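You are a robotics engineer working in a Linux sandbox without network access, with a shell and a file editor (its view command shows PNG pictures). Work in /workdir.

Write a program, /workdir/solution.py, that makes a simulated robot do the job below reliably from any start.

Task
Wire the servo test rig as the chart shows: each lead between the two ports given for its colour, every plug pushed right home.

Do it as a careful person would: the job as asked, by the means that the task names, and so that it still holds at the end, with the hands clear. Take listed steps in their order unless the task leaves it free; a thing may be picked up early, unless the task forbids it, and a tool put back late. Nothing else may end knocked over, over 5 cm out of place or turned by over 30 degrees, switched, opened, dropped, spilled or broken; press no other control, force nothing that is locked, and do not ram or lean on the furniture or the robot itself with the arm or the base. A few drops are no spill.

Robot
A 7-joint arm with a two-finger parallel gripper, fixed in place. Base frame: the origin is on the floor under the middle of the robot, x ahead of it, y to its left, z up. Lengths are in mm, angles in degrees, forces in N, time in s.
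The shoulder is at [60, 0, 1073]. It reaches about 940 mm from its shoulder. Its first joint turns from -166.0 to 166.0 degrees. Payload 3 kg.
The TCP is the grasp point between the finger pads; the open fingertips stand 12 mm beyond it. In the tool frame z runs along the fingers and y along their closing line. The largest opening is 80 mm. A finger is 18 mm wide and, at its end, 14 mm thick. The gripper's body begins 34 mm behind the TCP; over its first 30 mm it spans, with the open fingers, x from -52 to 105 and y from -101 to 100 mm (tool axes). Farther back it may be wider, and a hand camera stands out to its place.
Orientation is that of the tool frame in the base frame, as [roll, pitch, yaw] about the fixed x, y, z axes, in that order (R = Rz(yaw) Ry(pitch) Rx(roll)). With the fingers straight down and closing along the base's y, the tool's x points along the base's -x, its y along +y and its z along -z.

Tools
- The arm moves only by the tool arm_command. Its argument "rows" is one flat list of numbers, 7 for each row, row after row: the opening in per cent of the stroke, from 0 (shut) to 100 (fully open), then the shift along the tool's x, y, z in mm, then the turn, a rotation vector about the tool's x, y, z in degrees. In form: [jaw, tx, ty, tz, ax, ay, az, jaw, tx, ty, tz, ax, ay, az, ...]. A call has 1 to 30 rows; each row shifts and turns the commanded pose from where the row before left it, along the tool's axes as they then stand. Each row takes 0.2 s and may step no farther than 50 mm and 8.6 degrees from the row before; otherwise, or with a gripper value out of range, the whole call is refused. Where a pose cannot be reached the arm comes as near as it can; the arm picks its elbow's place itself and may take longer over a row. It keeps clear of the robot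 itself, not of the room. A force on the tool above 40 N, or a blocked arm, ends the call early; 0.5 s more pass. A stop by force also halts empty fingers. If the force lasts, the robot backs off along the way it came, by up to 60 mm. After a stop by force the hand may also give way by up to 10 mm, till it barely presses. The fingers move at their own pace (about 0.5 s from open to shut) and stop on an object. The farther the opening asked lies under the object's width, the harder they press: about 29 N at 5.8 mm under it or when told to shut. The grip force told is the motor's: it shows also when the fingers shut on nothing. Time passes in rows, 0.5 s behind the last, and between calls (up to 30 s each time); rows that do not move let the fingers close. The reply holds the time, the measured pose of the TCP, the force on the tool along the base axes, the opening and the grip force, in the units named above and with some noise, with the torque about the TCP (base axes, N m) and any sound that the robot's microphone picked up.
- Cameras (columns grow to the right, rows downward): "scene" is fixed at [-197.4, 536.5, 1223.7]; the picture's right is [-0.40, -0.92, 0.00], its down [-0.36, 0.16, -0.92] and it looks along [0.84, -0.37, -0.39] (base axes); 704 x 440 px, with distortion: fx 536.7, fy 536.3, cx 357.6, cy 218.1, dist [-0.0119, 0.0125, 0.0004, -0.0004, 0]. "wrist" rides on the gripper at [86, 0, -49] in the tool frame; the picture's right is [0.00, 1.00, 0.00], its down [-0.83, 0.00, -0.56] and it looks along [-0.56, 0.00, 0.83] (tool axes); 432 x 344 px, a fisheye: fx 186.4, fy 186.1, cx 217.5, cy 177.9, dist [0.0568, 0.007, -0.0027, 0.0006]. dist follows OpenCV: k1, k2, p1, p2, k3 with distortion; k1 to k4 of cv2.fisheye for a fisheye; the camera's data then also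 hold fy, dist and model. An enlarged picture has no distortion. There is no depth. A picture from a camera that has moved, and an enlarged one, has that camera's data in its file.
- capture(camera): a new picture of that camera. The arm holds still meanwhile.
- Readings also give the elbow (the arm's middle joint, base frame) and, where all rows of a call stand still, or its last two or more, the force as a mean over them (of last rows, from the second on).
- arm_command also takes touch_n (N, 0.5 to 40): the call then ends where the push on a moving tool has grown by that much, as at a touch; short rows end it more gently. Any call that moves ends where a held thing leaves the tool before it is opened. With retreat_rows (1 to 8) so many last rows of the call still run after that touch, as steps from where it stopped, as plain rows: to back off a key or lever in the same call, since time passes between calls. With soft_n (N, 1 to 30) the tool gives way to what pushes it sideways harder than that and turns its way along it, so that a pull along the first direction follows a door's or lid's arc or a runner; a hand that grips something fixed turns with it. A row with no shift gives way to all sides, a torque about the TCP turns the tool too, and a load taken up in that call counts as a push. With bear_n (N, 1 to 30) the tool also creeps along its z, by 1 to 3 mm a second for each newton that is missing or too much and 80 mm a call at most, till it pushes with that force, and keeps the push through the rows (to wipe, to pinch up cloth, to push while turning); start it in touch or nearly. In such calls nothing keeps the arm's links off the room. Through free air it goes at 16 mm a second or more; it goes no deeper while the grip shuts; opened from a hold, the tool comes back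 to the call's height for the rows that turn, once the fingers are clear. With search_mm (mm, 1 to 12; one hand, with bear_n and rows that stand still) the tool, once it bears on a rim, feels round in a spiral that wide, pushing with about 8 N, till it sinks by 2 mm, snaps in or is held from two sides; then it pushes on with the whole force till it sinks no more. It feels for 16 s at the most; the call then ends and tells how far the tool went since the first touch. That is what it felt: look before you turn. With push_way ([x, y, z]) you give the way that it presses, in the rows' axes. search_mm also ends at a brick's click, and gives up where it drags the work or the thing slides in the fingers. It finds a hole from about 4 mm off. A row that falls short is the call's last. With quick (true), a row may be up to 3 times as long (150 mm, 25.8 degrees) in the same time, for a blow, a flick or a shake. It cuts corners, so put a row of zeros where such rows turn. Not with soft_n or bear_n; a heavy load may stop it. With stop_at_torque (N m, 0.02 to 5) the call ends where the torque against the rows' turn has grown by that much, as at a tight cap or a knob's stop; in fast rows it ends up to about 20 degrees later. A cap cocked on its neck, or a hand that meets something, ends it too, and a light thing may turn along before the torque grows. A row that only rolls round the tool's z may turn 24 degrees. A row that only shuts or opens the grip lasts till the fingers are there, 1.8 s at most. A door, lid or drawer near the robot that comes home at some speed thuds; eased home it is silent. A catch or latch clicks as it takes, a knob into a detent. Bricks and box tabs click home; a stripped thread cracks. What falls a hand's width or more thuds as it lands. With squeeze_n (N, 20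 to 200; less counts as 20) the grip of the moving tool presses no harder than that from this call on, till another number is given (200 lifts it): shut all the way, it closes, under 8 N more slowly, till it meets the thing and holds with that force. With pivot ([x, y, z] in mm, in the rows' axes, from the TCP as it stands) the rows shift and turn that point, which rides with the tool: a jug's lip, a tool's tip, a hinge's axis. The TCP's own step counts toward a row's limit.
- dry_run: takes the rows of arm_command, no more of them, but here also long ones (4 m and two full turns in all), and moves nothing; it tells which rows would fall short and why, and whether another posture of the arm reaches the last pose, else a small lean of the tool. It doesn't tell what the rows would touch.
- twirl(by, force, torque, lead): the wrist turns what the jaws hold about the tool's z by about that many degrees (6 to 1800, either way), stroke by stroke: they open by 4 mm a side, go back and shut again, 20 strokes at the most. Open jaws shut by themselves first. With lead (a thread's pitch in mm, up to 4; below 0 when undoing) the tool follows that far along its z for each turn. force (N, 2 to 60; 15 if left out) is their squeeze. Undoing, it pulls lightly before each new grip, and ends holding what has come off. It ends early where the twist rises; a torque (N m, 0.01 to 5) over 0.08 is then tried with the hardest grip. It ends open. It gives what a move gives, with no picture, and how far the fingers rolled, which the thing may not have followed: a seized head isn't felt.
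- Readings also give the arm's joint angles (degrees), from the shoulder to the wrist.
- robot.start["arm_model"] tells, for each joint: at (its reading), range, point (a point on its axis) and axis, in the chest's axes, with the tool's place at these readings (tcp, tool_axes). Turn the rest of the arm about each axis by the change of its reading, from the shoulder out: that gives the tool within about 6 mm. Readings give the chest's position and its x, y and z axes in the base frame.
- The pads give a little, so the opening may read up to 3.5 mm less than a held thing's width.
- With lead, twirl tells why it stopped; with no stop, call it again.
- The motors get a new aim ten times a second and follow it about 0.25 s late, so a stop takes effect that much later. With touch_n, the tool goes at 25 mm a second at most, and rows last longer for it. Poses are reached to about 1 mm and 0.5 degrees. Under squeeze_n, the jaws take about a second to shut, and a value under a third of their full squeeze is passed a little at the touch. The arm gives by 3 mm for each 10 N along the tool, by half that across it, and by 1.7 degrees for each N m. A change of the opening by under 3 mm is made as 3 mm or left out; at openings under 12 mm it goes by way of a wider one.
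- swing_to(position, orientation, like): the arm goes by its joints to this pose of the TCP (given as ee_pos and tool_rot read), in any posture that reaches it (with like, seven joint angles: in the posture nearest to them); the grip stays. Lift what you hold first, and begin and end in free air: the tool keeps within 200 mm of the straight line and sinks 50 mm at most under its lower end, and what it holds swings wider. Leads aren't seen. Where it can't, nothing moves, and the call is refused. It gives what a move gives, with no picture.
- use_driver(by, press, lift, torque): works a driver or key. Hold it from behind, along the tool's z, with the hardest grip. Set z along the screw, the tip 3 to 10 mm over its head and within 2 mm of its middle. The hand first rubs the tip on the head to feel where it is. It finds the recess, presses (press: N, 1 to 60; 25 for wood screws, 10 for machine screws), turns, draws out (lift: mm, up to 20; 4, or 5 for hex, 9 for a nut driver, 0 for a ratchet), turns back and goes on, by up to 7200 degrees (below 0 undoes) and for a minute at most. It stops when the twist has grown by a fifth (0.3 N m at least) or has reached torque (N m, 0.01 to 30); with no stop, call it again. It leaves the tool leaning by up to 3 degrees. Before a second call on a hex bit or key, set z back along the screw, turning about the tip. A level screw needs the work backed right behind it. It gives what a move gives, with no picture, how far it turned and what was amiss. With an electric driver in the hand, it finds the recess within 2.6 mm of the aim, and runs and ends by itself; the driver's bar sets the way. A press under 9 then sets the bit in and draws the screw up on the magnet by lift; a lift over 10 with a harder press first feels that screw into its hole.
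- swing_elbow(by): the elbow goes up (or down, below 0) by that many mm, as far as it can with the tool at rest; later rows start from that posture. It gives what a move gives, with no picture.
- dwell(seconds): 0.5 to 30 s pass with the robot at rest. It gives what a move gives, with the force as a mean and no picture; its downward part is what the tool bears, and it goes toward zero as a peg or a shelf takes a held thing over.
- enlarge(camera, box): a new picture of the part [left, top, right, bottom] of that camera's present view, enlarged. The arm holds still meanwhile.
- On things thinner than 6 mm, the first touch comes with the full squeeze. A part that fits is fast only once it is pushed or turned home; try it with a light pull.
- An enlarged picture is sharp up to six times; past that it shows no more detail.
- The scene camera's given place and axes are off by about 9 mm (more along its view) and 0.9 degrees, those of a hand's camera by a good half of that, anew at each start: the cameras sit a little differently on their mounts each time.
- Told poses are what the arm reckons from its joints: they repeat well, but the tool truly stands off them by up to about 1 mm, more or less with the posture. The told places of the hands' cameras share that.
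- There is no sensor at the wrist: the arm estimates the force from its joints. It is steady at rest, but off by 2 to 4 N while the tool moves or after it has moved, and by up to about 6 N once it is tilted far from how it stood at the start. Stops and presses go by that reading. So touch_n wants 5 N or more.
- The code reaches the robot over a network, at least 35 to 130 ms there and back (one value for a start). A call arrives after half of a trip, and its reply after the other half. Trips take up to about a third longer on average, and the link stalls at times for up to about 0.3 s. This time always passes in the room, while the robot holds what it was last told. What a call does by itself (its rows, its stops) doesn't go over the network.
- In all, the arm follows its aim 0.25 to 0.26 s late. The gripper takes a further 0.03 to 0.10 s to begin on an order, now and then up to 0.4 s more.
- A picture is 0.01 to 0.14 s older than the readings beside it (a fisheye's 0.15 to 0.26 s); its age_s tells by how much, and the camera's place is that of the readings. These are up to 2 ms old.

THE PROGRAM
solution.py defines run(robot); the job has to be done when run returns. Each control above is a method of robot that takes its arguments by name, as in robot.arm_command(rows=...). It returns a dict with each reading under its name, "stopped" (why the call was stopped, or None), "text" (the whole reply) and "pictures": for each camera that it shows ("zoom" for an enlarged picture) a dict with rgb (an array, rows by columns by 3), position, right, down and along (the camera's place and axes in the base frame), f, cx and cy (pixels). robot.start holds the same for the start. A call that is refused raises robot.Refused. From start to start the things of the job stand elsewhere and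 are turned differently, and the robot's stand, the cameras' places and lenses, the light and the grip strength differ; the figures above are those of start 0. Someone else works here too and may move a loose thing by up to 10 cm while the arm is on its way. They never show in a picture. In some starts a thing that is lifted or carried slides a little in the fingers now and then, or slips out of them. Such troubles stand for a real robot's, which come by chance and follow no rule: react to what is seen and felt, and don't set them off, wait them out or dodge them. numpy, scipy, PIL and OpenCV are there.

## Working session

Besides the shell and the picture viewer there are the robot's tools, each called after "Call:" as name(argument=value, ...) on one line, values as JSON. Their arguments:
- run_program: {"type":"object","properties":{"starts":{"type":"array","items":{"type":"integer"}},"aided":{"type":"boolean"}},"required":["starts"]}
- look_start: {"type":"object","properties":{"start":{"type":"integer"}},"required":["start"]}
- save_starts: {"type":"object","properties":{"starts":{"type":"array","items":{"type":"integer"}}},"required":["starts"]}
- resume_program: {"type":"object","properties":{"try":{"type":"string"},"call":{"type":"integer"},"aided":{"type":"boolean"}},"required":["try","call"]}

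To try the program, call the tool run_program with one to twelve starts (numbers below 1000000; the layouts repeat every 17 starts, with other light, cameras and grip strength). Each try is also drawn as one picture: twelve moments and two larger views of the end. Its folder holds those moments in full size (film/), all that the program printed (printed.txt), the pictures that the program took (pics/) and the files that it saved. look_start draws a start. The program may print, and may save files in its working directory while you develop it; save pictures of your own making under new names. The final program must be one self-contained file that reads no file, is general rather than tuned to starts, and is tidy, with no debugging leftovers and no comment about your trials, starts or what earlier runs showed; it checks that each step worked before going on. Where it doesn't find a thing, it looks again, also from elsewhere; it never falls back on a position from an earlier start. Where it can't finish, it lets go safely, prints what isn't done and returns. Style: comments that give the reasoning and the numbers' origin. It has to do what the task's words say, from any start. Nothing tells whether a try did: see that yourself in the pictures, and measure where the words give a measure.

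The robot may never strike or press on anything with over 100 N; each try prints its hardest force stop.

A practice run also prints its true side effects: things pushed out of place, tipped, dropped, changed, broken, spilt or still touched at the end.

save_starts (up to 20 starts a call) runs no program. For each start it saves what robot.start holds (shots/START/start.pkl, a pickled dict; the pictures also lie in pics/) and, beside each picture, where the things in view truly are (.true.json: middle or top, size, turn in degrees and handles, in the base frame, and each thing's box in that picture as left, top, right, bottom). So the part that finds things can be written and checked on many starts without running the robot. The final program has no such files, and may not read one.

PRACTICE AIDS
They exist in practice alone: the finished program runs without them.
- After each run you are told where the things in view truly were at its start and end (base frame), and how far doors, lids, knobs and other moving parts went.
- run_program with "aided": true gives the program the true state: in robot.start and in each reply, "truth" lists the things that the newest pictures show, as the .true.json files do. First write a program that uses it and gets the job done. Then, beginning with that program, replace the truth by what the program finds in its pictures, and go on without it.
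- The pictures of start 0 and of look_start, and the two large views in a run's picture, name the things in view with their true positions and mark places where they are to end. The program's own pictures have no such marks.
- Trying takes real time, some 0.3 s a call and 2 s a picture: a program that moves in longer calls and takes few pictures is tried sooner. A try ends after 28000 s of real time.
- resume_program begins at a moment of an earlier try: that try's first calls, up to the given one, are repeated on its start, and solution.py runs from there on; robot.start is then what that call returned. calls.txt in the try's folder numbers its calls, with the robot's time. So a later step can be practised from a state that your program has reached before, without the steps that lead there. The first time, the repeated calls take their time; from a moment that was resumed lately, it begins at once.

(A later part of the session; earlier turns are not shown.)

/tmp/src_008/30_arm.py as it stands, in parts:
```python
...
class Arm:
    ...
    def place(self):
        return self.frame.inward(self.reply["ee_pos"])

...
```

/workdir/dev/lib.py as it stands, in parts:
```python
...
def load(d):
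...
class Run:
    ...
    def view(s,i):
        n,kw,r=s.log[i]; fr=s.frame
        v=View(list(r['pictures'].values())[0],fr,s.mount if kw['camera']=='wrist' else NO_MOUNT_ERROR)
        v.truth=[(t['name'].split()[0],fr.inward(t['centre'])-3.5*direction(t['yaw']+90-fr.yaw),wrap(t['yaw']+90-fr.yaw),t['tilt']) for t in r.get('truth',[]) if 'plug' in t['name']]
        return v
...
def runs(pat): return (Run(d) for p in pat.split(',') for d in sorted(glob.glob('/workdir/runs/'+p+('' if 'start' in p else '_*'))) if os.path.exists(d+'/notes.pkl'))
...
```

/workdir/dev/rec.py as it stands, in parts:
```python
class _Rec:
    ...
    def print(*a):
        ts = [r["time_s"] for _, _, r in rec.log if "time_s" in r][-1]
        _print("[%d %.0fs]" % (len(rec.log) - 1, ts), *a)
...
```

```bash
cd /workdir && cat src/70_grasp.py src/60_clutter.py
```

```text
# --------------------------------------------------------- planning a grasp

FINGER_WIDTH, FINGER_THICKNESS = 18.0, 14.0
TABLE_X, TABLE_Y = (-372.0, 20.0), (-385.0, 392.0)


def hand_boxes(gap):
    """The hand as boxes in the tool's axes (lower and upper corners): the two
    fingertips, their thicker roots, the body, its plug block and the camera."""
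    inner, outer = gap / 2, gap / 2 + FINGER_THICKNESS
    return np.array([[[-9, inner, -6], [9, outer, 12]], [[-9, -outer, -6], [9, -inner, 12]],
                     [[-10, inner, -34], [10, outer + 11, -6]], [[-10, -outer - 11, -34], [10, -inner, -6]],
                     [[-20, -102, -130], [20, 102, -34]], [[-52, -23, -130], [0, 23, -48]],
                     [[55, -23, -100], [105, 23, -41]]], float)


def box_clearance(points, boxes):
    """Each point's distance from the nearest box."""
    return box_distance(points[..., None, :] - boxes.mean(1), np.ptp(boxes, axis=1) / 2).min(-1)


def plug_surface(plug):
    """Points over a plug's body, boot and stiff piece of cable."""
    body = np.array(list(itertools.product(np.linspace(-1, 1, 7), (-1, 0, 1), (-1, 1)))) * BODY
    return np.r_[body, [[-20, 0, 3.5], [-25, 0, 3]]] @ plug_axes(plug).T + plug[:3]


# The upper front edge of the rig, and the ends of its top.
RIG_EDGE = np.r_[level_grid([0], np.arange(-RIG_HALF_LENGTH, RIG_HALF_LENGTH + 1, 7), BOX_TOP)[0],
                 level_grid([0], np.arange(-RIG_HALF_LENGTH, RIG_HALF_LENGTH + 1, 7), 55)[0],
                 level_grid([0], np.arange(-RIG_HALF_LENGTH, RIG_HALF_LENGTH + 1, 7), 30)[0],
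                 level_grid(np.arange(0, 101, 7), [-RIG_HALF_LENGTH, RIG_HALF_LENGTH], BOX_TOP).reshape(-1, 3)]


class Grasp:
    """One way to take a plug: `along` its axis from the body's middle, turned by
    `askew`, with the lowest corner of the fingertips `floor` over the table."""

    def __init__(self, plug, along, askew, tilt, floor):
        self.plug, self.along, self.askew, self.floor = plug, along, askew, floor
        self.contact = on_axis(plug, along)
        self.hand = pose(self.contact, plug[3] + askew, tilt)
        lean, slant = np.radians(abs(tilt)), np.radians(abs(askew))
        overlap = (self.contact[2] - floor - FINGER_WIDTH / 2 * np.sin(lean)) / np.cos(lean)
        self.hand[:3] -= (FINGERTIP - overlap) * tool_axes(self.hand)[:, 2]
        self.by_body = abs(along) < BODY[0] + FINGER_WIDTH / 2
        width = 2 * (np.abs(plug_axes(plug)[:, 1:].T @ direction(plug[3] + 90)) @ BODY[1:] if self.by_body else 3.0)
        # 3.5 mm a side covers the errors of camera and arm.
        self.gap = width / np.cos(slant) + FINGER_WIDTH * np.tan(slant) + 7.0
        self.sweep = np.zeros(3)         # from how far aside the shut fingers come in
        self.back = np.zeros(3)          # how the plug is drawn out before it is lifted
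        self.final = False               # whether it can be pushed home from this grasp
        self.cost = 0.0

    def local(self, points):
        return (points - self.hand[:3]) @ tool_axes(self.hand)

    def at_socket(self, port):
        """The hand's pose with the plug home."""
        return pose(on_axis(seated_plug(port), self.along) + self.hand[:3] - self.contact, 0,
                    self.hand[4] - self.plug[4])


LEAST_TILT, MOST_TILT = -8.0, 22.0       # with which the hand clears rig and table at a socket
SWEEPS = [reach * direction(heading) for reach in (22, 32, 42) for heading in range(0, 360, 45)]


def nearness(distances, margin):
    """1 at no distance, falling to 0 at `margin`."""
    return max(1.0 - np.min(distances, initial=margin) / margin, 0.0)


def price_cables(grasp, cables):
    """The risk of catching a cable between the fingers. Where it pays, the shut
    fingers are to come down aside and push raised cables off the plug first."""
    def risk(points):
        flat = np.r_[grasp.local(points)[:, :2], ((points - grasp.contact) @ turn("z", grasp.hand[3]))[:, :2]]
        return (10.0 * nearness(box_distance(flat, [FINGER_WIDTH / 2, grasp.gap / 2 + CABLE_RADIUS]), 6.0)
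                + 1.0 * nearness(box_distance(flat, [FINGER_WIDTH / 2, grasp.gap / 2 + FINGER_THICKNESS]), 3.0))

    cables = cables[cables[:, 2] + CABLE_RADIUS > grasp.floor]
    raised = cables[:, 2] > grasp.contact[2] + BODY[2] - 2.0
    plain, left = risk(cables), risk(cables[~raised])
    if plain - left > 1.5:
        level = turn("z", grasp.hand[3])
        for sweep in SWEEPS:
            flat = ((cables[raised] - grasp.contact) @ level - sweep)[:, :2]
            swept = (left + 1.5 + 0.02 * np.linalg.norm(sweep) + 0.01 * abs(sweep[0])
                     + 6.0 * nearness(box_distance(flat, [FINGER_WIDTH / 2, FINGER_THICKNESS]), 6.0))
            yield swept, level @ sweep
    yield plain, np.zeros(3)


def draw_back(grasp, cables):
    """How far back the plug has to go to come out from under the cables over its front."""
    local = (cables - grasp.contact) @ turn("z", grasp.hand[3])
    front = PIN_TIP - grasp.along + 6.0
    over = local[(local[:, 0] > 0) & (np.abs(local[:, 1]) < 10) & (local[:, 2] > 0)]
    return front - over[:, 0].min(initial=front)


def plan_grasp(arm, plug, ports, seated, neighbours, own, foreign, tried):
    """The least risky grasp, or None. One that is not final only serves to lay the
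    plug down elsewhere. `tried` holds the hand poses of earlier grasps, not to be repeated."""
    fixed = np.concatenate([RIG_EDGE] + [plug_surface(seated_plug(p)) for p in seated])
    fixed = fixed[np.linalg.norm(fixed[:, :2] - plug[:2], axis=1) < 220]
    loose = np.concatenate([np.empty((0, 3))] + [plug_surface(other) for other in neighbours])
    cables = np.r_[foreign, own[(own[:, 2] > plug[2] + 5) | ((own - plug[:3]) @ direction(plug[3]) > BOOT_END)]]
    # Heights are good to about 2 mm, so what is that low lies on the table.
    cables[cables[:, 2] < 5.5, 2] = CABLE_RADIUS
    farthest = max(ports, key=lambda port: np.linalg.norm(PORTS[port] - arm.shoulder))
    options = []
    for along, askew, tilt, floor in itertools.product((-4, -1, 2, -7, -10, 9, 16, -17, -30, -42),
                                                       (0, 12, -12, 25, -25, 45, -45),
                                                       (0, 5, 10, 15, 20, -7, -14, -20), (2.0, 4.5)):
        grasp = Grasp(plug, along, askew, tilt, max(floor, on_axis(plug, along)[2] - 6.0))
        home = grasp.at_socket(farthest)
        # Held farther forward, the fingers would meet the panel before the plug is home.
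        grasp.final = -10 <= along <= 2 and LEAST_TILT <= home[4] <= MOST_TILT and arm.stretch(home) < MOST_STRETCH
        grasp.cost = (0.06 * abs(along + 4) + 0.07 * abs(askew) + 0.02 * abs(home[4] - 1) + 0.3 * (floor - 2)
                      + 5.0 * (not grasp.final) + 5.0 * (np.abs(tried - grasp.hand) < [5, 5, 9, 9, 45]).all(1).sum())
        # Shutting askew turns the plug, for which its pin needs room.
        tip = grasp.contact + (PIN_TIP - along) * direction(grasp.hand[3])
        if (grasp.by_body or floor == 2.0) and (askew == 0 or off_rig(tip, 0.15 * abs(askew))):
            options.append(grasp)
    best = None
    for grasp in sorted(options, key=lambda g: g.cost):
        if best and grasp.cost >= best.cost:
            break
        boxes = hand_boxes(grasp.gap)

        def room(shift):
            return box_clearance(grasp.local(fixed - shift), boxes).min(initial=99)

        clear = min(room([0, 0, rise]) for rise in (0, 12, 24, 36))
        if clear < 2.5 or arm.stretch(grasp.hand) > MOST_STRETCH:
            continue
        grasp.cost += 2.0 * nearness([clear], 7.0) + 12.0 * nearness(box_clearance(grasp.local(loose), boxes), 2.0)
        risk, grasp.sweep = next((risk, sweep) for risk, sweep in sorted(price_cables(grasp, cables), key=lambda r: r[0])
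                                 if not sweep.any() or min(room(sweep + [0, 0, rise]) for rise in (10, 25, 40)) > 2.5)
        grasp.cost += risk
        for length in np.linspace(0, draw_back(grasp, foreign), 6):
            back = -length * direction(grasp.hand[3])
            if min(room(back + [0, 0, rise]) for rise in (3, 18, 36)) < 2.5:
                break
            grasp.back = back
        if not best or grasp.cost < best.cost:
            best = grasp
    return best


# ------------------------------------------------------- planning the order

CABLE_LENGTH = 420.0


def hanging_loop(ports):
    """Where a lead will lie once it is plugged in: a U from socket to socket."""
    left, right = PORT_Y[ports]
    radius, start = (left - right) / 2, SEATED_X + BOOT_END
    straight = max(CABLE_LENGTH - np.pi * radius, 0) / 2
    angles = np.linspace(0, np.pi, 40)
    bend = np.c_[start - straight - radius * np.sin(angles), (left + right) / 2 + radius * np.cos(angles)]
    return np.r_[[[0, left]], bend, [[0, right]]].astype(np.float32)


def plan_order(wiring, lying):
    """The order of leads in which finished ones hang least over plugs still to be taken."""
    def hindrance(ports, plug):
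        depth = cv2.pointPolygonTest(hanging_loop(ports), plug[:2].tolist(), True)
        return (0.6 * (depth > 0) + 2.0 * nearness([abs(depth)], 30.0)
                + 5.0 * nearness(box_distance(plug[:2] - PORTS[ports, :2], [55, 25]), 25.0))

    def total(order):
        # Only one plug of a lead is taken from where it lies, so the easier one counts most.
        plugs = [sum((costs[first, later] for first in order[:i]), np.zeros(len(lying[later])))
                 for i, later in enumerate(order) if lying[later]]
        return sum(cost.min() + 0.3 * cost.max() for cost in plugs)

    costs = {(first, later): np.array([hindrance(wiring[first], plug) for plug in lying[later]])
             for first, later in itertools.permutations(lying, 2)}
    return min(itertools.permutations(lying), key=total)


# ---------------------------------------------------- planning a place to lie

def free_room(view):
    """A function that tells how far points of the table are from any lead or its edge."""
    cell = 2.0
    xs, ys = np.arange(TABLE_X[0], -10, cell), np.arange(*TABLE_Y, cell)
    grid = level_grid(xs, ys, BODY[2])
    free = view.shows(grid, 3)
    for evidence in (Evidence(view, colour) for colour in COLOURS):
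        flat = cv2.GaussianBlur(view.sample(grid, evidence.image), (0, 0), 0.6)
        thin = cv2.morphologyEx(flat, cv2.MORPH_TOPHAT, disc(22 / cell)) > 1.5
        labels, _ = ndimage.label(thin, np.ones((3, 3)))
        free &= ~(thin & (np.bincount(labels.ravel())[labels] > 12))
    room = ndimage.distance_transform_edt(np.pad(free, 1))[1:-1, 1:-1] * cell
    note("room", room=room)  # DEV
    return lambda points: ndimage.map_coordinates(room, (points[:, :2] - [xs[0], ys[0]]).T / cell, order=1)


HANG_BACK = 55.0                         # a held plug's cable droops this far behind the TCP
HANG_HEIGHT = 465.0                      # of the TCP when the other plug's pin just touches the table
STAND_OFF = 40.0                         # behind home, which leaves the pin 23 from the panel
ROOM_WANTED = 55.0                       # round a plug's middle, for the fingers and for error


def plan_layout(room, ports):
    """How to lay out a hanging lead. The free plug lands, and tips over the way the
    hand moves; the cable is paid out from it to a bend and on toward a socket, so
    that it lies in an open curve. Gives (socket, landing place, bend)."""
    length = HANG_HEIGHT - 60.0
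    spots = level_grid(np.arange(-330, -90, 10), np.arange(-340, 341, 10), 0).reshape(-1, 3)
    options = []
    for (port, other, side), angle in itertools.product(((*ports, -1), (*ports[::-1], 1)), range(180, 301, 15)):
        way = direction(side * angle)
        end = np.array([SEATED_X - STAND_OFF - HANG_BACK, PORT_Y[port], 0])
        near = spots[np.linalg.norm(end - spots, axis=1) < length - 30]
        run = (length ** 2 - ((end - near) ** 2).sum(1)) / (2 * (length - (end - near) @ way))
        bends, plugs = near + run[:, None] * way, near + PIN_TIP * way
        aside = side * np.cross(unit(end - bends), plugs - bends)[:, 2]
        fit = (run > 110) & (aside > 60) & (bends[:, 0] > TABLE_X[0] + 15) & (bends[:, 0] < -160) & (np.abs(bends[:, 1]) < 365)
        merit = (np.minimum(room(plugs), ROOM_WANTED) - 1000 * ~fit
                 - 0.05 * np.linalg.norm(plugs - [-170, PORT_Y[other], 0], axis=1) - 0.03 * (angle - 180))
        options.append((merit.max(), port, near[merit.argmax()], bends[merit.argmax()]))
    return max(options, key=lambda option: option[0])[1:]


# ----------------------------------------------------------- seeing cables

def cable_mask(view, colour, scale):
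    """Where a picture with `scale` pixels to the mm shows plastic as thin as a cable."""
    image = cv2.resize(plastic_image(view, colour).astype(np.float32), None, fx=0.5, fy=0.5,
                       interpolation=cv2.INTER_AREA)
    thin = cv2.morphologyEx(cv2.GaussianBlur(image, (0, 0), 0.7), cv2.MORPH_TOPHAT, disc(4.5 * scale))
    rgb = cv2.resize(view.rgb, thin.shape[::-1], interpolation=cv2.INTER_AREA) / view.white()
    grey = np.ptp(rgb, axis=2) < 0.25 * rgb.max(2) + 8
    mask = ((thin > (2.5 if colour == "black" else 1.3)) & (grey | (colour in HUES))).astype(np.float32)
    # The blur allows for pictures that disagree by a millimetre.
    return cv2.GaussianBlur(cv2.resize(mask, view.rgb.shape[1::-1]), (0, 0), 1.2 * scale)


def behind_plug(view, plug, points):
    """Which points lie in line with the plug, as the camera sees them."""
    local, eye = (points - plug[:3]) @ plug_axes(plug), (view.place - plug[:3]) @ plug_axes(plug)
    rays = unit(local - eye)
    depths = np.linalg.norm(eye) + np.arange(-36, 37, 2.0)
    return plug_distance(eye + depths[:, None, None] * rays).min(0) < 2.0


def cables_near(views, middle, plugs):
    """Points on the middle lines of the cables round a place, by colour: those
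    where all pictures show a cable of that colour. `plugs` holds the known
    (colour, pose) pairs, whose own plastic is left out."""
    span, heights = np.arange(-48, 48.1, 1.5), np.arange(0.3, 66, 1.5)
    grid = np.stack([level_grid(middle[0] + span, middle[1] + span, z) for z in heights])
    pixels = [np.clip(view.project(grid), -10, 1e4).astype(np.float32).reshape(-1, len(span), 2) for view in views]
    found = {}
    for colour in COLOURS:
        votes = np.array([cv2.remap(cable_mask(view, colour, view.focal[0] / np.linalg.norm(view.place - middle)),
                                    uv, None, cv2.INTER_LINEAR).reshape(grid.shape[:3])
                          for view, uv in zip(views, pixels)])
        # The lines of sight cross at a slant, so a cable is smeared up and down.
        agreed = votes.prod(0)
        crest = agreed >= 0.93 * ndimage.maximum_filter(agreed, (13, 3, 3))
        points = grid[crest & (votes.min(0) > 0.4) & (grid[..., 0] < -8)]
        for plug_colour, plug in plugs:
            points = points[plug_distance((points - plug[:3]) @ plug_axes(plug)) > 0.8]
            if plug_colour == colour:
                points = points[sum(behind_plug(view, plug, points) for view in views) < 2]
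        # A cable goes on; a few points by themselves are a chance match.
        points = points[(np.linalg.norm(points[:, None] - points, axis=2) < 9).sum(1) > 3]
        found[colour] = points
    return found
```

```bash
cd /workdir && cat src/50_plug.py src/20_view.py
```

```text
# ------------------------------------------------------------ seeing plugs

# A plug's pose is [x, y, z, heading, pitch, roll]: the middle of its square body
# and where its pin points. Its shape along that axis was measured in pictures.
BODY = np.array([15.0, 6.0, 6.0])        # half sizes
BODY_ROUNDING = 2.2
PIN_TIP, PIN_RADIUS = 32.0, 2.0
BOOT_END = -25.0
CABLE_RADIUS = 1.8
STIFF_END = -34.0                        # the cable leaves straight up to here
SEATED_X = -14.5                         # the body's middle once the plug is home


def seated_plug(port, out=0.0):
    return np.array([SEATED_X - out, PORT_Y[port], PORT_Z, 0, 0, 0])


def plug_axes(plugs):
    return turn("ZYX", np.asarray(plugs)[..., 3:] * [1, -1, 1])


def on_axis(plug, along):
    return plug[:3] + np.multiply.outer(along, plug_axes(plug)[:, 0])


def round_radius(x):
    """The radius of the cable, the tapered boot and the pin along the plug."""
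    return np.interp(x, [BOOT_END - 0.1, BOOT_END, -BODY[0], BODY[0], PIN_TIP - 4, PIN_TIP],
                     [CABLE_RADIUS, 2.7, 4.0, PIN_RADIUS, PIN_RADIUS, 0.7])


def box_distance(points, half):
    return np.linalg.norm(np.maximum(np.abs(points) - half, 0), axis=-1)


def plug_distance(points):
    """How far points (in the plug's own axes) lie outside the plug."""
    x = points[..., 0]
    aside = np.maximum(np.hypot(points[..., 1], points[..., 2]) - round_radius(x), 0)
    return np.minimum(box_distance(points, BODY - BODY_ROUNDING) - BODY_ROUNDING,
                      np.hypot(aside, x - np.clip(x, STIFF_END, PIN_TIP)))


def body_edges():
    """Points along the twelve edges inside the body's rounding, with each edge's
    direction and the corner it faces."""
    rows = []
    for axis, count in enumerate((9, 7, 7)):
        along = np.eye(3)[axis]
        for signs in itertools.product((-1, 1), repeat=2):
            corner = np.insert(signs, axis, 0)
            rows += [((corner + t * along) * (BODY - BODY_ROUNDING), along, corner)
                     for t in np.linspace(-1, 1, count)]
    return np.moveaxis(np.array(rows), 1, 0)


EDGE_POINTS, EDGE_ALONG, EDGE_CORNER = body_edges()
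ROUND_STATIONS = np.array([-16.0, -18.0, -20.0, -22.0, -24.0, -26.0, -29.0, -32.0])


def outline(eye, top_only=False):
    """The plug's outline as seen from `eye`: points and outward normals, in the
    plug's axes. The pin is left out, because it mirrors what is around it.
    With `top_only`, the body counts by its upper face alone."""
    normals = unit(np.cross(EDGE_ALONG, eye - EDGE_POINTS))
    normals *= np.sign((normals * EDGE_CORNER * [1, 1, not top_only]).sum(1, keepdims=True))
    rim = EDGE_CORNER[:, 2] > 0 if top_only else (normals * EDGE_CORNER).min(1) >= 0
    side = unit(np.cross([1.0, 0, 0], eye))
    sides = np.repeat([side, -side], len(ROUND_STATIONS), axis=0)
    x = np.tile(ROUND_STATIONS, 2)[:, None]
    points = np.r_[(EDGE_POINTS + BODY_ROUNDING * normals)[rim], x * [1, 0, 0] + round_radius(x) * sides]
    normals = np.r_[normals[rim], sides]
    beside = points + 0.6 * normals
    rays = beside[:, None] + np.arange(-36, 37, 2.0)[:, None] * unit(beside - eye)[:, None]
    free = (plug_distance(rays).min(1) > 0.1) | (top_only & (np.arange(len(points)) < rim.sum()))
    return points[free], normals[free]


def plastic_image(view, colour):
    """A picture that is high on one kind of plastic, scaled so that a step of 1
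    is a weak but clear edge."""
    rgb = (view.rgb / view.white()).astype(np.float32)
    if colour == "white":
        # From above, white plastic is 15 to 30 per cent brighter than the table
        # round it. Blue is the channel that saturates last in the sun.
        blue = view.rgb[..., 2]
        shrink = min(0.3 * view.place[2] / view.focal[0], 1.0)       # to some 3 mm a pixel
        table = cv2.medianBlur(cv2.resize(blue, None, fx=shrink, fy=shrink, interpolation=cv2.INTER_AREA), 21)
        rise = np.log((blue + 12.0) / (cv2.resize(table, blue.shape[::-1]) + 12.0)) / 0.04
        return np.where(rise > 0, rise, 0.4 * np.tanh(rise))
    if colour == "black":
        return -np.log(rgb.max(2) + 1.5 * np.ptp(rgb, axis=2) + 40) / 0.13
    hue = cv2.cvtColor(cv2.GaussianBlur(rgb, (0, 0), 0.8) / 255, cv2.COLOR_RGB2HSV)[..., 0]
    middle, spread, _ = HUES[colour]
    gate = np.clip(2.5 - 1.5 * np.abs(wrap(hue - middle)) / spread, 0, 1)
    return gate * np.ptp(rgb, axis=2) / (cv2.blur(rgb.max(2), (61, 61)) + 10) / 0.09


class Evidence:
    """What one picture says about plugs of one colour."""

    def __init__(self, view, colour):
        self.view, self.colour = view, colour
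        self.image = plastic_image(view, colour).astype(np.float32)
        self.blurred = {}

    def score(self, plugs, width):
        """For each of several like poses, how well (0 to 1) its outline lies on
        edges `width` mm wide with the plastic inside."""
        axes = plug_axes(plugs)
        eye = (self.view.place - plugs[0, :3]) @ axes[0]
        points, normals = outline(eye, top_only=self.colour == "white")
        if len(points) < 6:
            return np.zeros(len(plugs))
        scale = self.view.focal[0] / np.linalg.norm(eye)
        pixels = max(round(2 * width * scale), 2) / 2
        if pixels not in self.blurred:
            self.blurred[pixels] = cv2.GaussianBlur(self.image, (0, 0), 0.7 * pixels)
        step = normals * pixels / scale
        inside, outside = (self.view.sample(plugs[:, None, :3] + p @ axes.transpose(0, 2, 1), self.blurred[pixels])
                           for p in (points - step, points + step))
        rise = inside - outside
        return np.maximum(rise / (np.abs(rise) + 1), -0.2).mean(1)


def fit_plug(evidence, plug, spread, widths, doubt):
    """Refines a pose by the cross-entropy method, from wide edges to sharp ones.
    `spread` holds the ways it may vary, one to a row; `doubt` prices odd poses."""
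    random = np.random.default_rng(0)
    mean, cov = np.zeros(len(spread)), np.eye(len(spread))
    for width in widths:
        tries = mean + random.standard_normal((40 * len(spread), len(spread))) @ np.linalg.cholesky(cov).T
        tries[0] = mean
        plugs = plug + tries @ spread
        merit = np.mean([e.score(plugs, width) for e in evidence], axis=0) - doubt(plugs)
        best = tries[np.argsort(-merit)[:len(tries) // 8]]
        cov = 0.25 * cov + 0.75 * (best - mean).T @ (best - mean) / len(best)
        mean = best.mean(0)
    plug = plug + mean @ spread
    return plug, float(np.mean([e.score(plug[None], widths[-1]) for e in evidence]) - doubt(plug[None])[0])


def lying_doubt(plugs):
    """A loose plug mostly lies flat, and never in the table."""
    lowest = plugs[:, 2] - np.abs(plug_axes(plugs)[:, 2]) @ BODY
    return (0.03 * np.maximum(-1.5 - lowest, 0) + 0.008 * np.log1p((plugs[:, 4:] / 5) ** 2).sum(1)
            + 0.004 * np.log1p((lowest / 3) ** 2))


def off_rig(points, margin):
    return (points[..., 0] < -margin) | (np.abs(points[..., 1]) > RIG_HALF_LENGTH + margin)


def thick_spots(evidence, xs, ys, heights, most):
    """Places where all pictures show a patch of the plastic as thick as a plug's body."""
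    layers = []
    for z in heights:
        grid, maps = level_grid(xs, ys, z), []
        for e in evidence:
            flat = cv2.GaussianBlur(e.view.sample(grid, e.image), (0, 0), 0.7)
            # A disc of 8 fits into the body but not the cable; one of 29 not even into two bodies.
            thick = cv2.morphologyEx(flat, cv2.MORPH_OPEN, disc(8))
            ground = cv2.morphologyEx(thick, cv2.MORPH_OPEN, disc(29))
            maps.append((thick - ground) * e.view.shows(grid, 3))
        layers.append(cv2.GaussianBlur(np.min(maps, axis=0) * off_rig(grid, 4.0), (0, 0), 5.0))
    strength, level = np.max(layers, axis=0), np.argmax(layers, axis=0)
    peaks = np.argwhere((strength == ndimage.maximum_filter(strength, 13)) & (strength > 0.15))
    peaks = sorted(peaks, key=lambda p: -strength[tuple(p)])[:most]
    return [np.array([xs[i], ys[j], heights[level[i, j]]]) for i, j in peaks]


def plugs_at(evidence, spot):
    """The few best plug poses round a spot, with their scores."""
    stereo = len(evidence) > 1
    shifts = np.array(sorted(itertools.product(np.arange(-15, 16, 2.5), np.arange(-14, 15, 2.0), [0]),
                             key=np.linalg.norm))
    rough = []
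    for heading in range(-180, 180, 12):
        plugs = np.c_[spot + shifts @ turn("z", heading).T, np.tile([heading, 0, 0], (len(shifts), 1))]
        merit = np.mean([e.score(plugs, 1.6) for e in evidence], axis=0)
        # Two plugs side by side make one spot, so each side of it gets its say.
        for side in (shifts[:, 1] >= 0, shifts[:, 1] < 0):
            rough.append((plugs[side][merit[side].argmax()], merit[side].max()))
    rough.sort(key=lambda r: -r[1])
    starts = [r for r in rough[:3] if r[1] > 0.8 * rough[0][1]] + distinct(rough[:20])[1:2]
    spread = np.diag([2.0, 2.0, 3.0, 6.0, 7.0, 10.0])[slice(6) if stereo else [0, 1, 3]]
    widths = (1.6, 1.6, 1.6, 1.0, 1.0, 0.7, 0.7, 0.5, 0.5) if stereo else (1.6, 1.6, 1.0, 1.0)
    return [fit_plug(evidence, plug, spread, widths, lying_doubt) for plug, merit in starts if merit > 0.25]


def colour_of(view, plug):
    """The colour of the plastic where the plug's body should be."""
    inner = level_grid(np.linspace(-11, 11, 9), [-3, 0, 3], 0) @ plug_axes(plug).T + plug[:3]
    rgb, white = np.median(view.sample(inner), axis=(0, 1), keepdims=True), view.white()
    for name, mask in colour_masks(rgb, white).items():
        if mask.all():
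            return name
    around = view.sample(level_grid(np.arange(-40, 41, 5), np.arange(-40, 41, 5), 0) + plug[:3])
    return "black" if rgb.mean() < 0.6 * np.median(around.mean(2)) else "white"


def find_plugs(views, colour, xs, ys, heights=(BODY[2],), most=8):
    """Loose plugs of one colour in a part of the table: (pose, score), best first."""
    evidence = [Evidence(view, colour) for view in views]
    fits = [fit for spot in thick_spots(evidence, xs, ys, heights, most) for fit in plugs_at(evidence, spot)]
    return distinct([(plug, score) for plug, score in fits
                     if off_rig(on_axis(plug, [BOOT_END, PIN_TIP]), -6.0).all()
                     and any(colour_of(view, plug) == colour for view in views)])


def distinct(fits):
    """Drops each fit that overlaps a better one."""
    kept, along = [], np.linspace(-12, 12, 7)
    for plug, score in sorted(fits, key=lambda f: -f[1]):
        if all(np.linalg.norm(on_axis(plug, along)[:, None] - on_axis(other, along), axis=2).min() > 9
               for other, _ in kept):
            kept.append((plug, score))
    return kept


def standing_out(view, port):
    """How far the plug in a socket is from home, or None if the socket is empty.
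    Table, panel and ring all lie behind it, so an edge counts whichever way it steps."""
    home, outs = seated_plug(port), np.arange(0, 14.1, 0.5)
    image = np.log(cv2.GaussianBlur(view.rgb.astype(np.float32), (0, 0), 1.0) + 20)
    places = level_grid(-outs, np.arange(-1.5, 1.6, 0.25), 0).reshape(-1, 1, 3) + home[:3]
    best = np.zeros(len(outs))
    for roll in (0, -12, 12, -25, 25, 45):
        axes = turn("x", roll)
        points, normals = outline((view.place - home[:3]) @ axes)
        inside, outside = (view.sample(places + (points + side * normals) @ axes.T, image) for side in (-0.5, 0.5))
        step = np.abs(inside - outside).max(2)
        best = np.maximum(best, (step / (step + 0.1)).mean(1).reshape(len(outs), -1).max(1))
    # An outline that is really there has an edge nearly all the way round.
    return outs[best.argmax()] if best.max() > 0.58 else None


# ---------------------------------------------------------------- pictures

NO_MOUNT_ERROR = np.zeros(7)


class View:
    """A picture with its camera, placed in a frame.

    `mount` corrects the told camera: a shift (mm) and a turn (degrees) in the
    camera's own axes, and a change of focal length (per cent).
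    """

    def __init__(self, picture, frame, mount=NO_MOUNT_ERROR):
        self.picture, self.rgb = picture, picture["rgb"]
        u, _, vt = np.linalg.svd(np.array([picture[k] for k in ("right", "down", "along")], float).T)
        axes = frame.axes.T @ u @ vt
        self.place = frame.inward(picture["position"]) + axes @ mount[:3]
        self.axes = axes @ Rotation.from_rotvec(mount[3:6], degrees=True).as_matrix()
        self.focal = np.array([picture["f"], picture.get("fy", picture["f"])]) * (1 + mount[6] / 100)
        self.centre = np.array([picture["cx"], picture["cy"]])

    def project(self, points):
        """Pixels of points; those behind the camera fall far outside the picture."""
        q = (np.asarray(points, float) - self.place) @ self.axes
        xy = q[..., :2] / np.maximum(q[..., 2:], 1e-3)
        model, k = self.picture.get("model"), self.picture.get("dist")
        if model is not None:
            r = np.maximum(np.linalg.norm(xy, axis=-1, keepdims=True), 1e-9)
            if model == "fisheye":
                t = np.arctan(r)
                xy = xy * t / r * np.polyval([k[3], k[2], k[1], k[0], 1.0], t * t)
            else:
                xy = xy * np.polyval([k[1], k[0], 1.0], np.minimum(r * r, 1.5))
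        return np.where(q[..., 2:] > 1.0, xy * self.focal + self.centre, -1e4)

    def shows(self, points, margin=1.0):
        uv = self.project(points)
        size = np.array(self.rgb.shape[1::-1])
        return np.all((uv >= margin) & (uv <= size - 1 - margin), axis=-1)

    def sample(self, points, image=None):
        """The picture's values, or those of an image made from it, at a two-dimensional array of points."""
        uv = np.clip(self.project(points), -10, 1e4).astype(np.float32)
        return cv2.remap(self.rgb.astype(np.float32) if image is None else image, uv, None,
                         cv2.INTER_LINEAR, borderMode=cv2.BORDER_REPLICATE)

    def white(self):
        """The picture's colour cast: table, panels and walls are all near grey."""
        rgb = self.rgb[::3, ::3].reshape(-1, 3).astype(float)
        top = rgb.max(1)
        grey = rgb[(rgb.min(1) > 0.62 * top) & (top > 40) & (top < 250)]
        if len(grey) < 50:
            return np.ones(3)
        return np.median(grey / grey.mean(1, keepdims=True), axis=0)


# Hue (degrees), its tolerance, and the least saturation of each plastic.
HUES = {"red": (2, 18, 0.42), "yellow": (50, 15, 0.42), "green": (135, 32, 0.36), "blue": (218, 22, 0.38)}


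def colour_masks(rgb, white):
    """Where an array of colours shows each of the four bright plastics."""
    hsv = cv2.cvtColor((rgb / white / 255).astype(np.float32), cv2.COLOR_RGB2HSV)
    return {name: (np.abs(wrap(hsv[..., 0] - hue)) < spread) & (hsv[..., 1] > least) & (hsv[..., 2] > 0.07)
            for name, (hue, spread, least) in HUES.items()}
```

```bash
cd /workdir && cat dev/rec.py dev/lib.py dev/ed.py dev/brief.py dev/joints.py dev/ssur.py dev/sins.py; ls; ls tries 2>/dev/null | tail -20
```

```text
class _Rec:
    def __init__(s, robot):
        s._r = robot; s.start = robot.start; s.Refused = robot.Refused; s.log = [("start", {}, robot.start)]
    def __getattr__(s, name):
        f = getattr(s._r, name)
        def call(**kw):
            r = f(**kw); s.log.append((name, kw, r)); return r
        return call
_run = run
_print = print
def run(robot):
    import pickle, time, zlib
    global print, note
    rec = _Rec(robot); t = time.time()
    def print(*a):
        ts = [r["time_s"] for _, _, r in rec.log if "time_s" in r][-1]
        _print("[%d %.0fs]" % (len(rec.log) - 1, ts), *a)
    notes = []
    def note(kind, **kw): notes.append((len(rec.log) - 1, kind, pickle.loads(pickle.dumps(kw))))
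    np.set_printoptions(precision=1, suppress=True, linewidth=200)
    try:
        _run(rec)
    except Exception:
        import traceback; _print(traceback.format_exc())
    finally:
        pickle.dump(notes, open("notes.pkl", "wb"))
        pickle.dump(rec.log, open("log.pkl", "wb"))
        _print("real %.0f s, cpu %.0f s, pictures %d" % (time.time() - t, time.process_time(), sum(len(r["pictures"]) for _, _, r in rec.log)))
        _print("." * 2500)
import glob,pickle,time,sys,os
sys.path.insert(0,'/workdir/dev'); from mont import mont
for _f in sorted(glob.glob('/workdir/src/*.py')): exec(compile(open(_f).read(),_f,'exec'))
np.set_printoptions(precision=1,suppress=True,linewidth=170)
def load(d):
    log=pickle.load(open(d+'/log.pkl','rb')); o,y,m=pickle.load(open(d+'/cal.pkl','rb')); fr=Frame(o,y); out=[]
    for i,(n,kw,r) in enumerate(log):
        if n in('enlarge','capture'):
            v=View(list(r['pictures'].values())[0],fr,m if kw['camera']=='wrist' else NO_MOUNT_ERROR); v.i=i; v.cam=kw['camera']
            v.truth=[(t['name'].split()[0],fr.inward(t['centre']),wrap(t['yaw']+90-fr.yaw),t['tilt']) for t in r.get('truth',[]) if 'plug' in t['name']]
            v.state=st; out.append(v)
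        elif 'ee_pos' in r: st=r
    return fr,m,out
def note(*a,**k): pass
class Run:
    def __init__(s,d):
        d=d if d.startswith('/') else '/workdir/runs/'+d
        s.d=d; s.name=d.split('/')[-1].replace('_start','/'); s.log=pickle.load(open(d+'/log.pkl','rb')); s.notes=pickle.load(open(d+'/notes.pkl','rb'))
        c=[k for i,n,k in s.notes if n=='cal'][0]; s.frame=Frame(c['origin'],c['yaw']); s.mount=c['mount']
    def view(s,i):
        n,kw,r=s.log[i]; fr=s.frame
        v=View(list(r['pictures'].values())[0],fr,s.mount if kw['camera']=='wrist' else NO_MOUNT_ERROR)
        v.truth=[(t['name'].split()[0],fr.inward(t['centre'])-3.5*direction(t['yaw']+90-fr.yaw),wrap(t['yaw']+90-fr.yaw),t['tilt']) for t in r.get('truth',[]) if 'plug' in t['name']]
        return v
    def views_before(s,i,n):
        return [s.view(j) for j in [j for j in range(i+1) if s.log[j][0]=='enlarge'][-n:]]
    def of(s,kind): return [(i,k) for i,n,k in s.notes if n==kind]
    def arm(s):
        class R: start=s.log[0][2]
        a=Arm(R); a.frame=s.frame; a.mount=s.mount; return a
def runs(pat): return (Run(d) for p in pat.split(',') for d in sorted(glob.glob('/workdir/runs/'+p+('' if 'start' in p else '_*'))) if os.path.exists(d+'/notes.pkl'))
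def draw(v,p,top=False,im=None,col=(255,0,255)):
    if im is None: im=np.ascontiguousarray(v.rgb[...,::-1])
    ax=plug_axes(p)
    pts,_=outline((v.place-p[:3])@ax,top)
    for u in v.project(np.r_[p[:3]+pts@ax.T,on_axis(p,[PIN_TIP])]): cv2.circle(im,tuple(np.round(u).astype(int).tolist()),1,col,-1)
    return im
def half(im,f=.5): return cv2.resize(im,None,fx=f,fy=f,interpolation=cv2.INTER_AREA)
def sub(p,*pairs):
    p='/workdir/src/'+p; s=open(p).read()
    for a,b in pairs:
        assert s.count(a)==1,(p,a,s.count(a)); s=s.replace(a,b)
    open(p,'w').write(s)
def between(p,a,b,new):
    p='/workdir/src/'+p; s=open(p).read(); assert s.count(a)==1,(a,s.count(a))
    i=s.index(a); j=s.index(b,i+1) if b else len(s); open(p,'w').write(s[:i]+new+s[j:])
import sys,re,glob
# one line per attempt; -a shows the uneventful ones too
for p in sys.argv[1].split(','):
  for d in sorted(glob.glob('/workdir/runs/'+p+('' if 'start' in p else '_*'))):
    lines=['']; order=[]
    for l in open(d+'/printed.txt'):
        m=re.match(r'\[(\d+) (\d+)s\] (\S+) ?(.*)',l)
        if not m:
            if not l.startswith(('...','real')): lines.append('!'+l.rstrip()[:200])
            continue
        i,t,k,rest=m.groups(); rest=re.sub(r'\s+',' ',rest).replace('[ ','[').replace(' ]',']')
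        rest=re.sub(r'stopped in row \d+: the force on the tool changed.*','TOUCH',rest); rest=re.sub(r'stopped in row \d+: it sank.*','sank',rest)
        rest=re.sub(r'stopped in row \d+: the force on the tool passed its limit at (\d+).*',r'LIMIT\1',rest); rest=re.sub(r'\.(?=[ \]])','',rest)
        if k=='=====': lines.append(i+' '+rest); order+=[rest[:3]]*(order[-1:]!=[rest[:3]]); continue
        if k in('match','cal','chart','survey','close','aligned','ring'): continue
        elif k=='grasp': a='%s '%i+rest.replace(' True','').replace('cost ','c').replace('False','NOTFINAL').replace('SWEEP','sweep')
        elif k=='down': a='down '+rest if 'TOUCH' in rest or 'LIMIT' in rest else ''
        elif k=='shut': a=rest.split()[0]; a+='' if 10<float(a)<13 else '!'
        elif k=='lifted': a='' if rest.startswith('True') else 'LIFT '+rest
        elif k=='entered': a='e'+rest.split()[0]
        elif k in('search','bear'): a=k[0]+re.search(r'\[.*?\]',rest).group()+('' if 'snap' in rest else ' NOSNAP'+' sank'*('sank' in rest))+' LIMIT'*('LIMIT' in rest)
        elif k=='layout': a='l'+rest.split(']')[0]+']'
        elif k=='out': o=rest.split()[1]; a='OUT '+rest if o=='None' or float(o)>2.6 else ''
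        elif k=='All': a=''; order.append('DONE')
        else: a=k+' '+rest.replace(' None','')+'!'
        if a: lines[-1]+=' |'+a
    print('##',d.split('/')[-1],t+'s',' '.join(order))
    for l in lines:
        if l and ('-a' in sys.argv or re.search('[A-Z]{3}|!',l) or ('|e' not in l and 'check' not in l)): print(l)
import sys,re; sys.path.insert(0,'/workdir/dev')
from lib import *
np.set_printoptions(precision=0)
for arg in sys.argv[1:]:
    d,ids=arg.split(':'); r=Run(d); print(d,'shoulder',r.arm().shoulder,'yaw',round(r.frame.yaw))
    for i in eval(ids):
        while 'ee_pos' not in r.log[i][2]: i-=1
        x=r.log[i][2]; ax=r.frame.axes.T@turn('xyz',x['tool_rot'])
        print(i,r.frame.inward(x['ee_pos']).round().astype(int),'h%.0f t%.0f'%(wrap(bearing(ax[:,1])-90),np.degrees(np.arctan2(-ax[2,0],-ax[2,2]))),np.round(x['joint angles']).astype(int),'elbow z %.0f'%(x['elbow'][2]-1073),*re.findall(r'\(row \d+: (.*?)(?:\(1 is at the shoulder\))?; short by (.*?)\)',x['text']))
import sys; sys.path.insert(0,'/workdir/dev')
from lib import *
r=Run(sys.argv[1]); a,b=(int(x) for x in sys.argv[2:4]) if len(sys.argv)>2 else (0,9999)
ims=[];lab=[]
for i,(n,kw,_) in enumerate(r.log):
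    if n=='enlarge' and a<=i<=b and i>15:
        v=r.view(i)
        if v.place[2]>280: ims.append(half(v.rgb[::-1,::-1,::-1],.5)); lab.append(i)
mont(ims,'/workdir/v/a.png',6,lab)
import sys; sys.path.insert(0,'/workdir/dev')
from lib import *
ims=[];lab=[]
for arg in sys.argv[1:]:
  d,ids=arg.split(':'); r=Run(d)
  for want in map(int,ids.split(',')):
    i,k=min(r.of('inspect'),key=lambda x:abs(x[0]-want))
    cb=dict(k['cables'],own=k['own']); print(d,i,k['colour'],k['plug'],[(c,p) for c,p in k['others']],{c:len(p) for c,p in cb.items() if len(p)})
    for v in r.views_before(i,3):
        im=draw(v,k['plug'])
        for c,p in k['others']: draw(v,p,im=im,col=(255,255,0))
        P=np.concatenate(list(cb.values()))
        for u,z in zip(v.project(P),P[:,2]):
            cv2.circle(im,tuple(np.round(u).astype(int).tolist()),1,(255,255,0) if z<5.5 else (0,255,0) if z<10 else (0,128,255) if z<25 else (255,0,128),-1)
        g=k['grasp']
        if g:
            for s in(1,-1):
                q=np.array([[-9,s*g['gap']/2,12],[9,s*g['gap']/2,12],[9,s*(g['gap']/2+14),12],[-9,s*(g['gap']/2+14),12]])@tool_axes(g['hand']).T+g['hand'][:3]
                cv2.polylines(im,[np.round(v.project(q)).astype(np.int32)],True,(255,0,0),1)
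            cv2.line(im,*[tuple(u) for u in np.round(v.project([g['contact'],g['contact']+g['sweep']])).astype(int).tolist()],(255,0,0),2)
        ims.append(half(np.ascontiguousarray(im[::-1,::-1][40:-40,40:-40]),.75)); lab.append('%s %d'%(r.name,i))
mont(ims,'/workdir/v/a.png',6,lab)
dev
mk.sh
pics
runs
shots
solution.py
src
start0
v
```

```bash
cd /workdir && ls runs | tr '\n' ' '; cat > dev/jall.py <<'EOF'
import sys,re; sys.path.insert(0,'/workdir/dev')
from lib import *
for r in runs(sys.argv[1]):
    out=[]
    for i,(n,kw,x) in enumerate(r.log):
        if n=='enlarge' and i>15 and r.view(i).place[2]>300 and r.log[i-1][2].get('opening',0)>70:
            out.append('%d:%d'%(i,r.log[i-1][2]['joint angles'][2]))
    print(r.name,' '.join(out[::2]))
EOF
python3 dev/jall.py 009; python3 - <<'EOF'
import pickle
l=pickle.load(open('/workdir/runs/009_start11/log.pkl','rb'))
print(l[0][2]['arm_model'])
EOF
```

```text
002_start3 003_start3 004_start3 005_start0 005_start10 005_start11 005_start15 005_start16 005_start2 005_start23 005_start25 005_start29 005_start4 005_start5 005_start7 006_start0 006_start16 006_start2 006_start3 007_start0 007_start10 007_start16 007_start2 007_start3 007_start5 008_start0 008_start10 008_start16 008_start2 008_start3 008_start5 009_start1 009_start11 009_start12 009_start13 009_start14 009_start15 009_start4 009_start6 009_start7 009_start8 009_start9 009/1 17:-25 21:0 68:-27 72:-2 153:-21 157:-15 191:-26 195:-40 236:-26 265:-41 288:-32 362:-42 465:-51 562:-60 615:-88 643:-108 666:-86 718:-75 769:-75 820:-75 891:-79 931:-75 971:-78 1035:-73 1073:-71 1125:-75 1177:-75 1235:-75 1330:-95 1334:-78 1387:-63
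009/11 17:17 21:-4 68:5 72:27 198:73 202:64 253:55 257:38 304:23 308:44 356:19 360:40 414:-2 418:21
009/12 17:6 21:-13 68:3 72:-14 119:-9 123:9 170:0 174:18 251:9 274:8 303:-6 326:0 401:26 436:35 516:-3 520:15 543:7 547:19
009/13 17:-26 21:4 68:-48 72:-15 132:-114 162:-58 166:-105 207:-69 235:-68 258:-63 287:-77 310:-71 350:-62 373:-68 401:-75
009/14 17:8 21:-17 68:-11 72:12 120:-5 124:18 190:27 219:6 242:15 289:31 319:29
009/15 17:-24 21:1 50:-3 73:8 77:-15 126:-18 154:8 177:0 205:2 228:8 256:7 279:13 308:17 389:27 486:34
009/4 17:-7 21:11 50:-7 54:4 77:-2 124:3 128:-14 176:-7 180:-23 227:-5 231:-22 284:-15 288:3 311:-9 315:9 355:2 393:5 397:10 426:14 467:19 496:22 591:26 620:2 624:21
009/6 17:40 21:21 68:50 72:29 162:46 166:25 214:26 243:44 266:30 294:24 317:24 363:15 391:20
009/7 17:-41 21:-6 61:-46 84:-30 131:-19 135:-56 187:-36 191:-20 219:-42 223:-29 251:-74 255:-72 283:-95 312:-93 359:-50 406:-49 483:-43 527:-37
009/8 17:-13 21:-41 68:-15 72:-43 101:-35 124:-35 128:-58 157:-65 184:-68 207:-57 255:-55 259:-113 306:-98 354:-91
009/9 17:11 21:-20 68:12 72:-19 101:0 142:15 170:3 193:15 228:0 251:-11 280:14 303:-5 332:-16 369:-126
{'at': [-59.51, -30.45, -2.75, 145.87, -1.51, 64.75, -61.28], 'range': [[-164.0, 164.0], [-99.0, 99.0], [-164.0, 164.0], [6.0, 174.0], [-164.0, 164.0], [-33.0, 179.0], [-209.0, 119.0]], 'point': [[60.0, 0.0, 0.0], [60.0, 0.0, 0.0], [-21.3, 138.0, 272.4], [11.4, 74.8, 314.2], [193.4, -261.3, 223.7], [193.4, -261.3, 223.7], [235.7, -338.1, 116.4]], 'axis': [[0.0, 0.0, 1.0], [0.8617, 0.5074, 0.0], [-0.2571, 0.4367, 0.8621], [0.8817, 0.4711, 0.0243], [0.4348, -0.7915, -0.4296], [0.8766, 0.4812, 0.0005], [-0.0012, 0.0031, -1.0]], 'slides': [False, False, False, False, False, False, False], 'tcp': [235.5, -337.8, 16.4], 'tool_axes': [[-1.0, -0.0008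, 0.0012], [-0.0008, 1.0, 0.0031], [-0.0012, 0.0031, -1.0]]}
```

```bash
cd /workdir && cat > solution.py <<'EOF'
import numpy as np
def run(robot):
    r=robot.arm_command(rows=[100,0,0,0,0,0,0]*3)
    def show(t,r): print(t,r['time_s'],r['ee_pos'],r['tool_rot'],r['joint angles'],r['elbow'],r['stopped'],'|',r['text'][:300].replace('\n',' / '))
    show('start',r)
    p=np.array(r['ee_pos']); o=r['tool_rot']
    az=np.degrees(np.arctan2(p[1],p[0]-60)); h=(o[2]+180+180)%360-180
    r=robot.swing_to(position=p.tolist(),orientation=o,like=[az,0,0,130,0,60,az-h]); show('swing',r)
    r=robot.arm_command(rows=[100,0,0,0,0,0,0]*3); show('still',r)
    r=robot.swing_to(position=p.tolist(),orientation=o,like=[az,0,0,130,0,60,az-h]); show('swing',r)
    r=robot.swing_elbow(by=300); show('elbow',r)
    r=robot.arm_command(rows=[100,0,0,0,0,0,0]*3); show('still',r)
    r=robot.arm_command(rows=[100,0,0,30,0,0,0]*5+[100,0,0,0,0,0,0]*3); show('down',r)
    r=robot.swing_elbow(by=300); show('elbow',r)
EOF
python3 dev/joints.py "009_start13:[165,257]" "009_start7:[250]"
```

```text
009_start13 shoulder [-561.  137.  334.] yaw 0
165 [-184 -245  264] h-0 t-12 [  68  -23 -106  117  -31   70  -22] elbow z 283
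257 [-185   -1  264] h0 t-12 [ 48 -31 -63 141 -31  71   6] elbow z 289
009_start7 shoulder [-561.   88.  335.] yaw 0
250 [-115   29  265] h0 t-12 [ 71 -21 -74 133 -22  68  10] elbow z 303
```

Call:
resume_program(try="009_start13", call=165)

```text
start 13: the program ran to its end; ended at 461 s after 8 calls; force stops 0; side effects: none; picture: runs/010_start13/film.png
truly, at the start (base frame, mm): green test lead middle [330.0, 161.0, 742.0]; green test plug middle [456.0, 117.0, 746.0], turned -119.0 degrees; green test plug middle [434.0, 77.0, 746.0], turned -119.0 degrees; red test lead middle [409.0, 33.0, 744.0]; red test plug middle [536.0, 72.0, 746.0], turned -79.0 degrees; red test plug middle [533.0, 46.0, 746.0], turned -76.0 degrees; yellow test lead middle [452.0, -7.0, 742.0]; yellow test plug middle [584.0, 1.0, 746.0], turned -97.0 degrees; yellow test plug middle [580.0, -43.0, 746.0], turned -94.0 degrees; black test lead middle [380.0, -241.0, 743.0]; black test plug middle [502.0, -185.0, 746.0], turned -73.0 degrees; black test plug middle [506.0, -229.0, 746.0], turned -74.0 degrees; white test lead middle [432.0, -301.0, 744.0]; white test plug middle [563.0, -286.0, 746.0], turned -91.0 degrees; white test plug middle [564.0, -332.0, 746.0], turned -93.0 degrees; blue test lead middle [331.0, -437.0, 742.0]
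truly, at the end (base frame, mm): green test lead middle [330.0, 161.0, 742.0]; green test plug middle [456.0, 117.0, 746.0], turned -119.0 degrees; green test plug middle [434.0, 77.0, 746.0], turned -119.0 degrees; red test lead middle [410.0, 31.0, 742.0]; red test plug middle [535.0, 72.0, 746.0], turned -81.0 degrees; red test plug middle [534.0, 45.0, 746.0], turned -71.0 degrees; yellow test lead middle [493.0, -300.0, 760.0]; yellow test plug middle [610.0, -193.0, 783.0], turned -90.0 degrees; yellow test plug middle [611.0, -407.0, 783.0], turned -90.0 degrees; black test lead middle [426.0, -267.0, 742.0]; black test plug middle [520.0, -167.0, 746.0], turned -65.0 degrees; black test plug middle [571.0, -305.0, 746.0], turned -98.0 degrees; white test lead middle [481.0, -130.0, 754.0]; white test plug middle [504.0, -13.0, 749.0], turned 176.0 degrees; white test plug middle [610.0, -105.0, 783.0], turned 90.0 degrees; blue test lead middle [331.0, -437.0, 742.0]
, -0.6, 0.3] / mean force: [-1.59, -0.62, 0.34] / torque: [0.08, -0.19, 0.15] / opening: 79.9 / finger_force: 0.1 / joint angles: [-35.7, 7.1, -7.2, 118.7, -8.3, 63.3, -38.8] / elbow: [151.0, -79.1, 1377.1] / joints allow 
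swing 456.1 [437.4, -381.0, 1003.0] [-179.8, -12.1, -179.8] [-35.7, 7.1, -7.2, 118.7, -8.3, 63.3, -38.8] [151.9, -79.1, 1375.8] None | time_s: 456.1 / ee_pos: [437.4, -381.0, 1003.0] / tool_rot: [-179.8, -12.1, -179.8] / force: [-1.6, -0.7, 0.4] / torque: [0.08, -0.19, 0.15] / opening: 79.9 / finger_force: 0.0 / joint angles: [-35.7, 7.1, -7.2, 118.7, -8.3, 63.3, -38.8] / elbow: [151.9, -79.1, 1375.8] / chest position: [0.0, -0.1, 1072.9] / chest axes
elbow 457.0 [437.4, -381.0, 1003.0] [-179.8, -12.1, -179.8] [-35.7, 7.1, -7.2, 118.7, -8.3, 63.3, -38.8] [150.8, -79.1, 1376.0] None | time_s: 457.0 / ee_pos: [437.4, -381.0, 1003.0] / tool_rot: [-179.8, -12.1, -179.8] / force: [-1.6, -0.6, 0.4] / torque: [0.08, -0.19, 0.15] / opening: 79.9 / finger_force: 0.0 / joint angles: [-35.7, 7.1, -7.2, 118.7, -8.3, 63.3, -38.8] / elbow: [150.8, -79.1, 1376.0] / out of reach, approached as far as the arm can
still 458.2 [437.4, -381.0, 1003.0] [-179.8, -12.1, -179.8] [-35.7, 7.1, -7.2, 118.7, -8.3, 63.3, -38.8] [152.0, -78.9, 1376.2] None | time_s: 458.2 / ee_pos: [437.4, -381.0, 1003.0] / tool_rot: [-179.8, -12.1, -179.8] / force: [-1.5, -0.6, 0.3] / mean force: [-1.59, -0.62, 0.39] / torque: [0.08, -0.18, 0.15] / opening: 79.9 / finger_force: 0.1 / joint angles: [-35.7, 7.1, -7.2, 118.7, -8.3, 63.3, -38.8] / elbow: [152.0, -78.9, 1376.2] / joints allow 
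down 460.4 [405.8, -380.7, 856.1] [179.9, -11.9, -179.8] [-41.4, 18.2, -4.4, 128.3, -10.5, 42.3, -37.7] [188.1, -122.0, 1347.0] None | time_s: 460.4 / ee_pos: [405.8, -380.7, 856.1] / tool_rot: [179.9, -11.9, -179.8] / force: [0.4, -0.8, 0.2] / mean force: [0.52, -0.9, -0.17] / torque: [0.17, 0.2, 0.11] / opening: 79.9 / finger_force: 0.0 / joint angles: [-41.4, 18.2, -4.4, 128.3, -10.5, 42.3, -37.7] / elbow: [188.1, -122.0, 1347.0] / joints allow a t
elbow 461.3 [405.8, -380.7, 856.2] [179.9, -11.9, -179.8] [-41.4, 18.2, -4.4, 128.3, -10.5, 42.3, -37.7] [188.1, -122.0, 1347.0] None | time_s: 461.3 / ee_pos: [405.8, -380.7, 856.2] / tool_rot: [179.9, -11.9, -179.8] / force: [0.4, -0.8, 0.2] / torque: [0.18, 0.2, 0.1] / opening: 79.9 / finger_force: 0.1 / joint angles: [-41.4, 18.2, -4.4, 128.3, -10.5, 42.3, -37.7] / elbow: [188.1, -122.0, 1347.0] / out of reach, approached as far as the arm can: r
```

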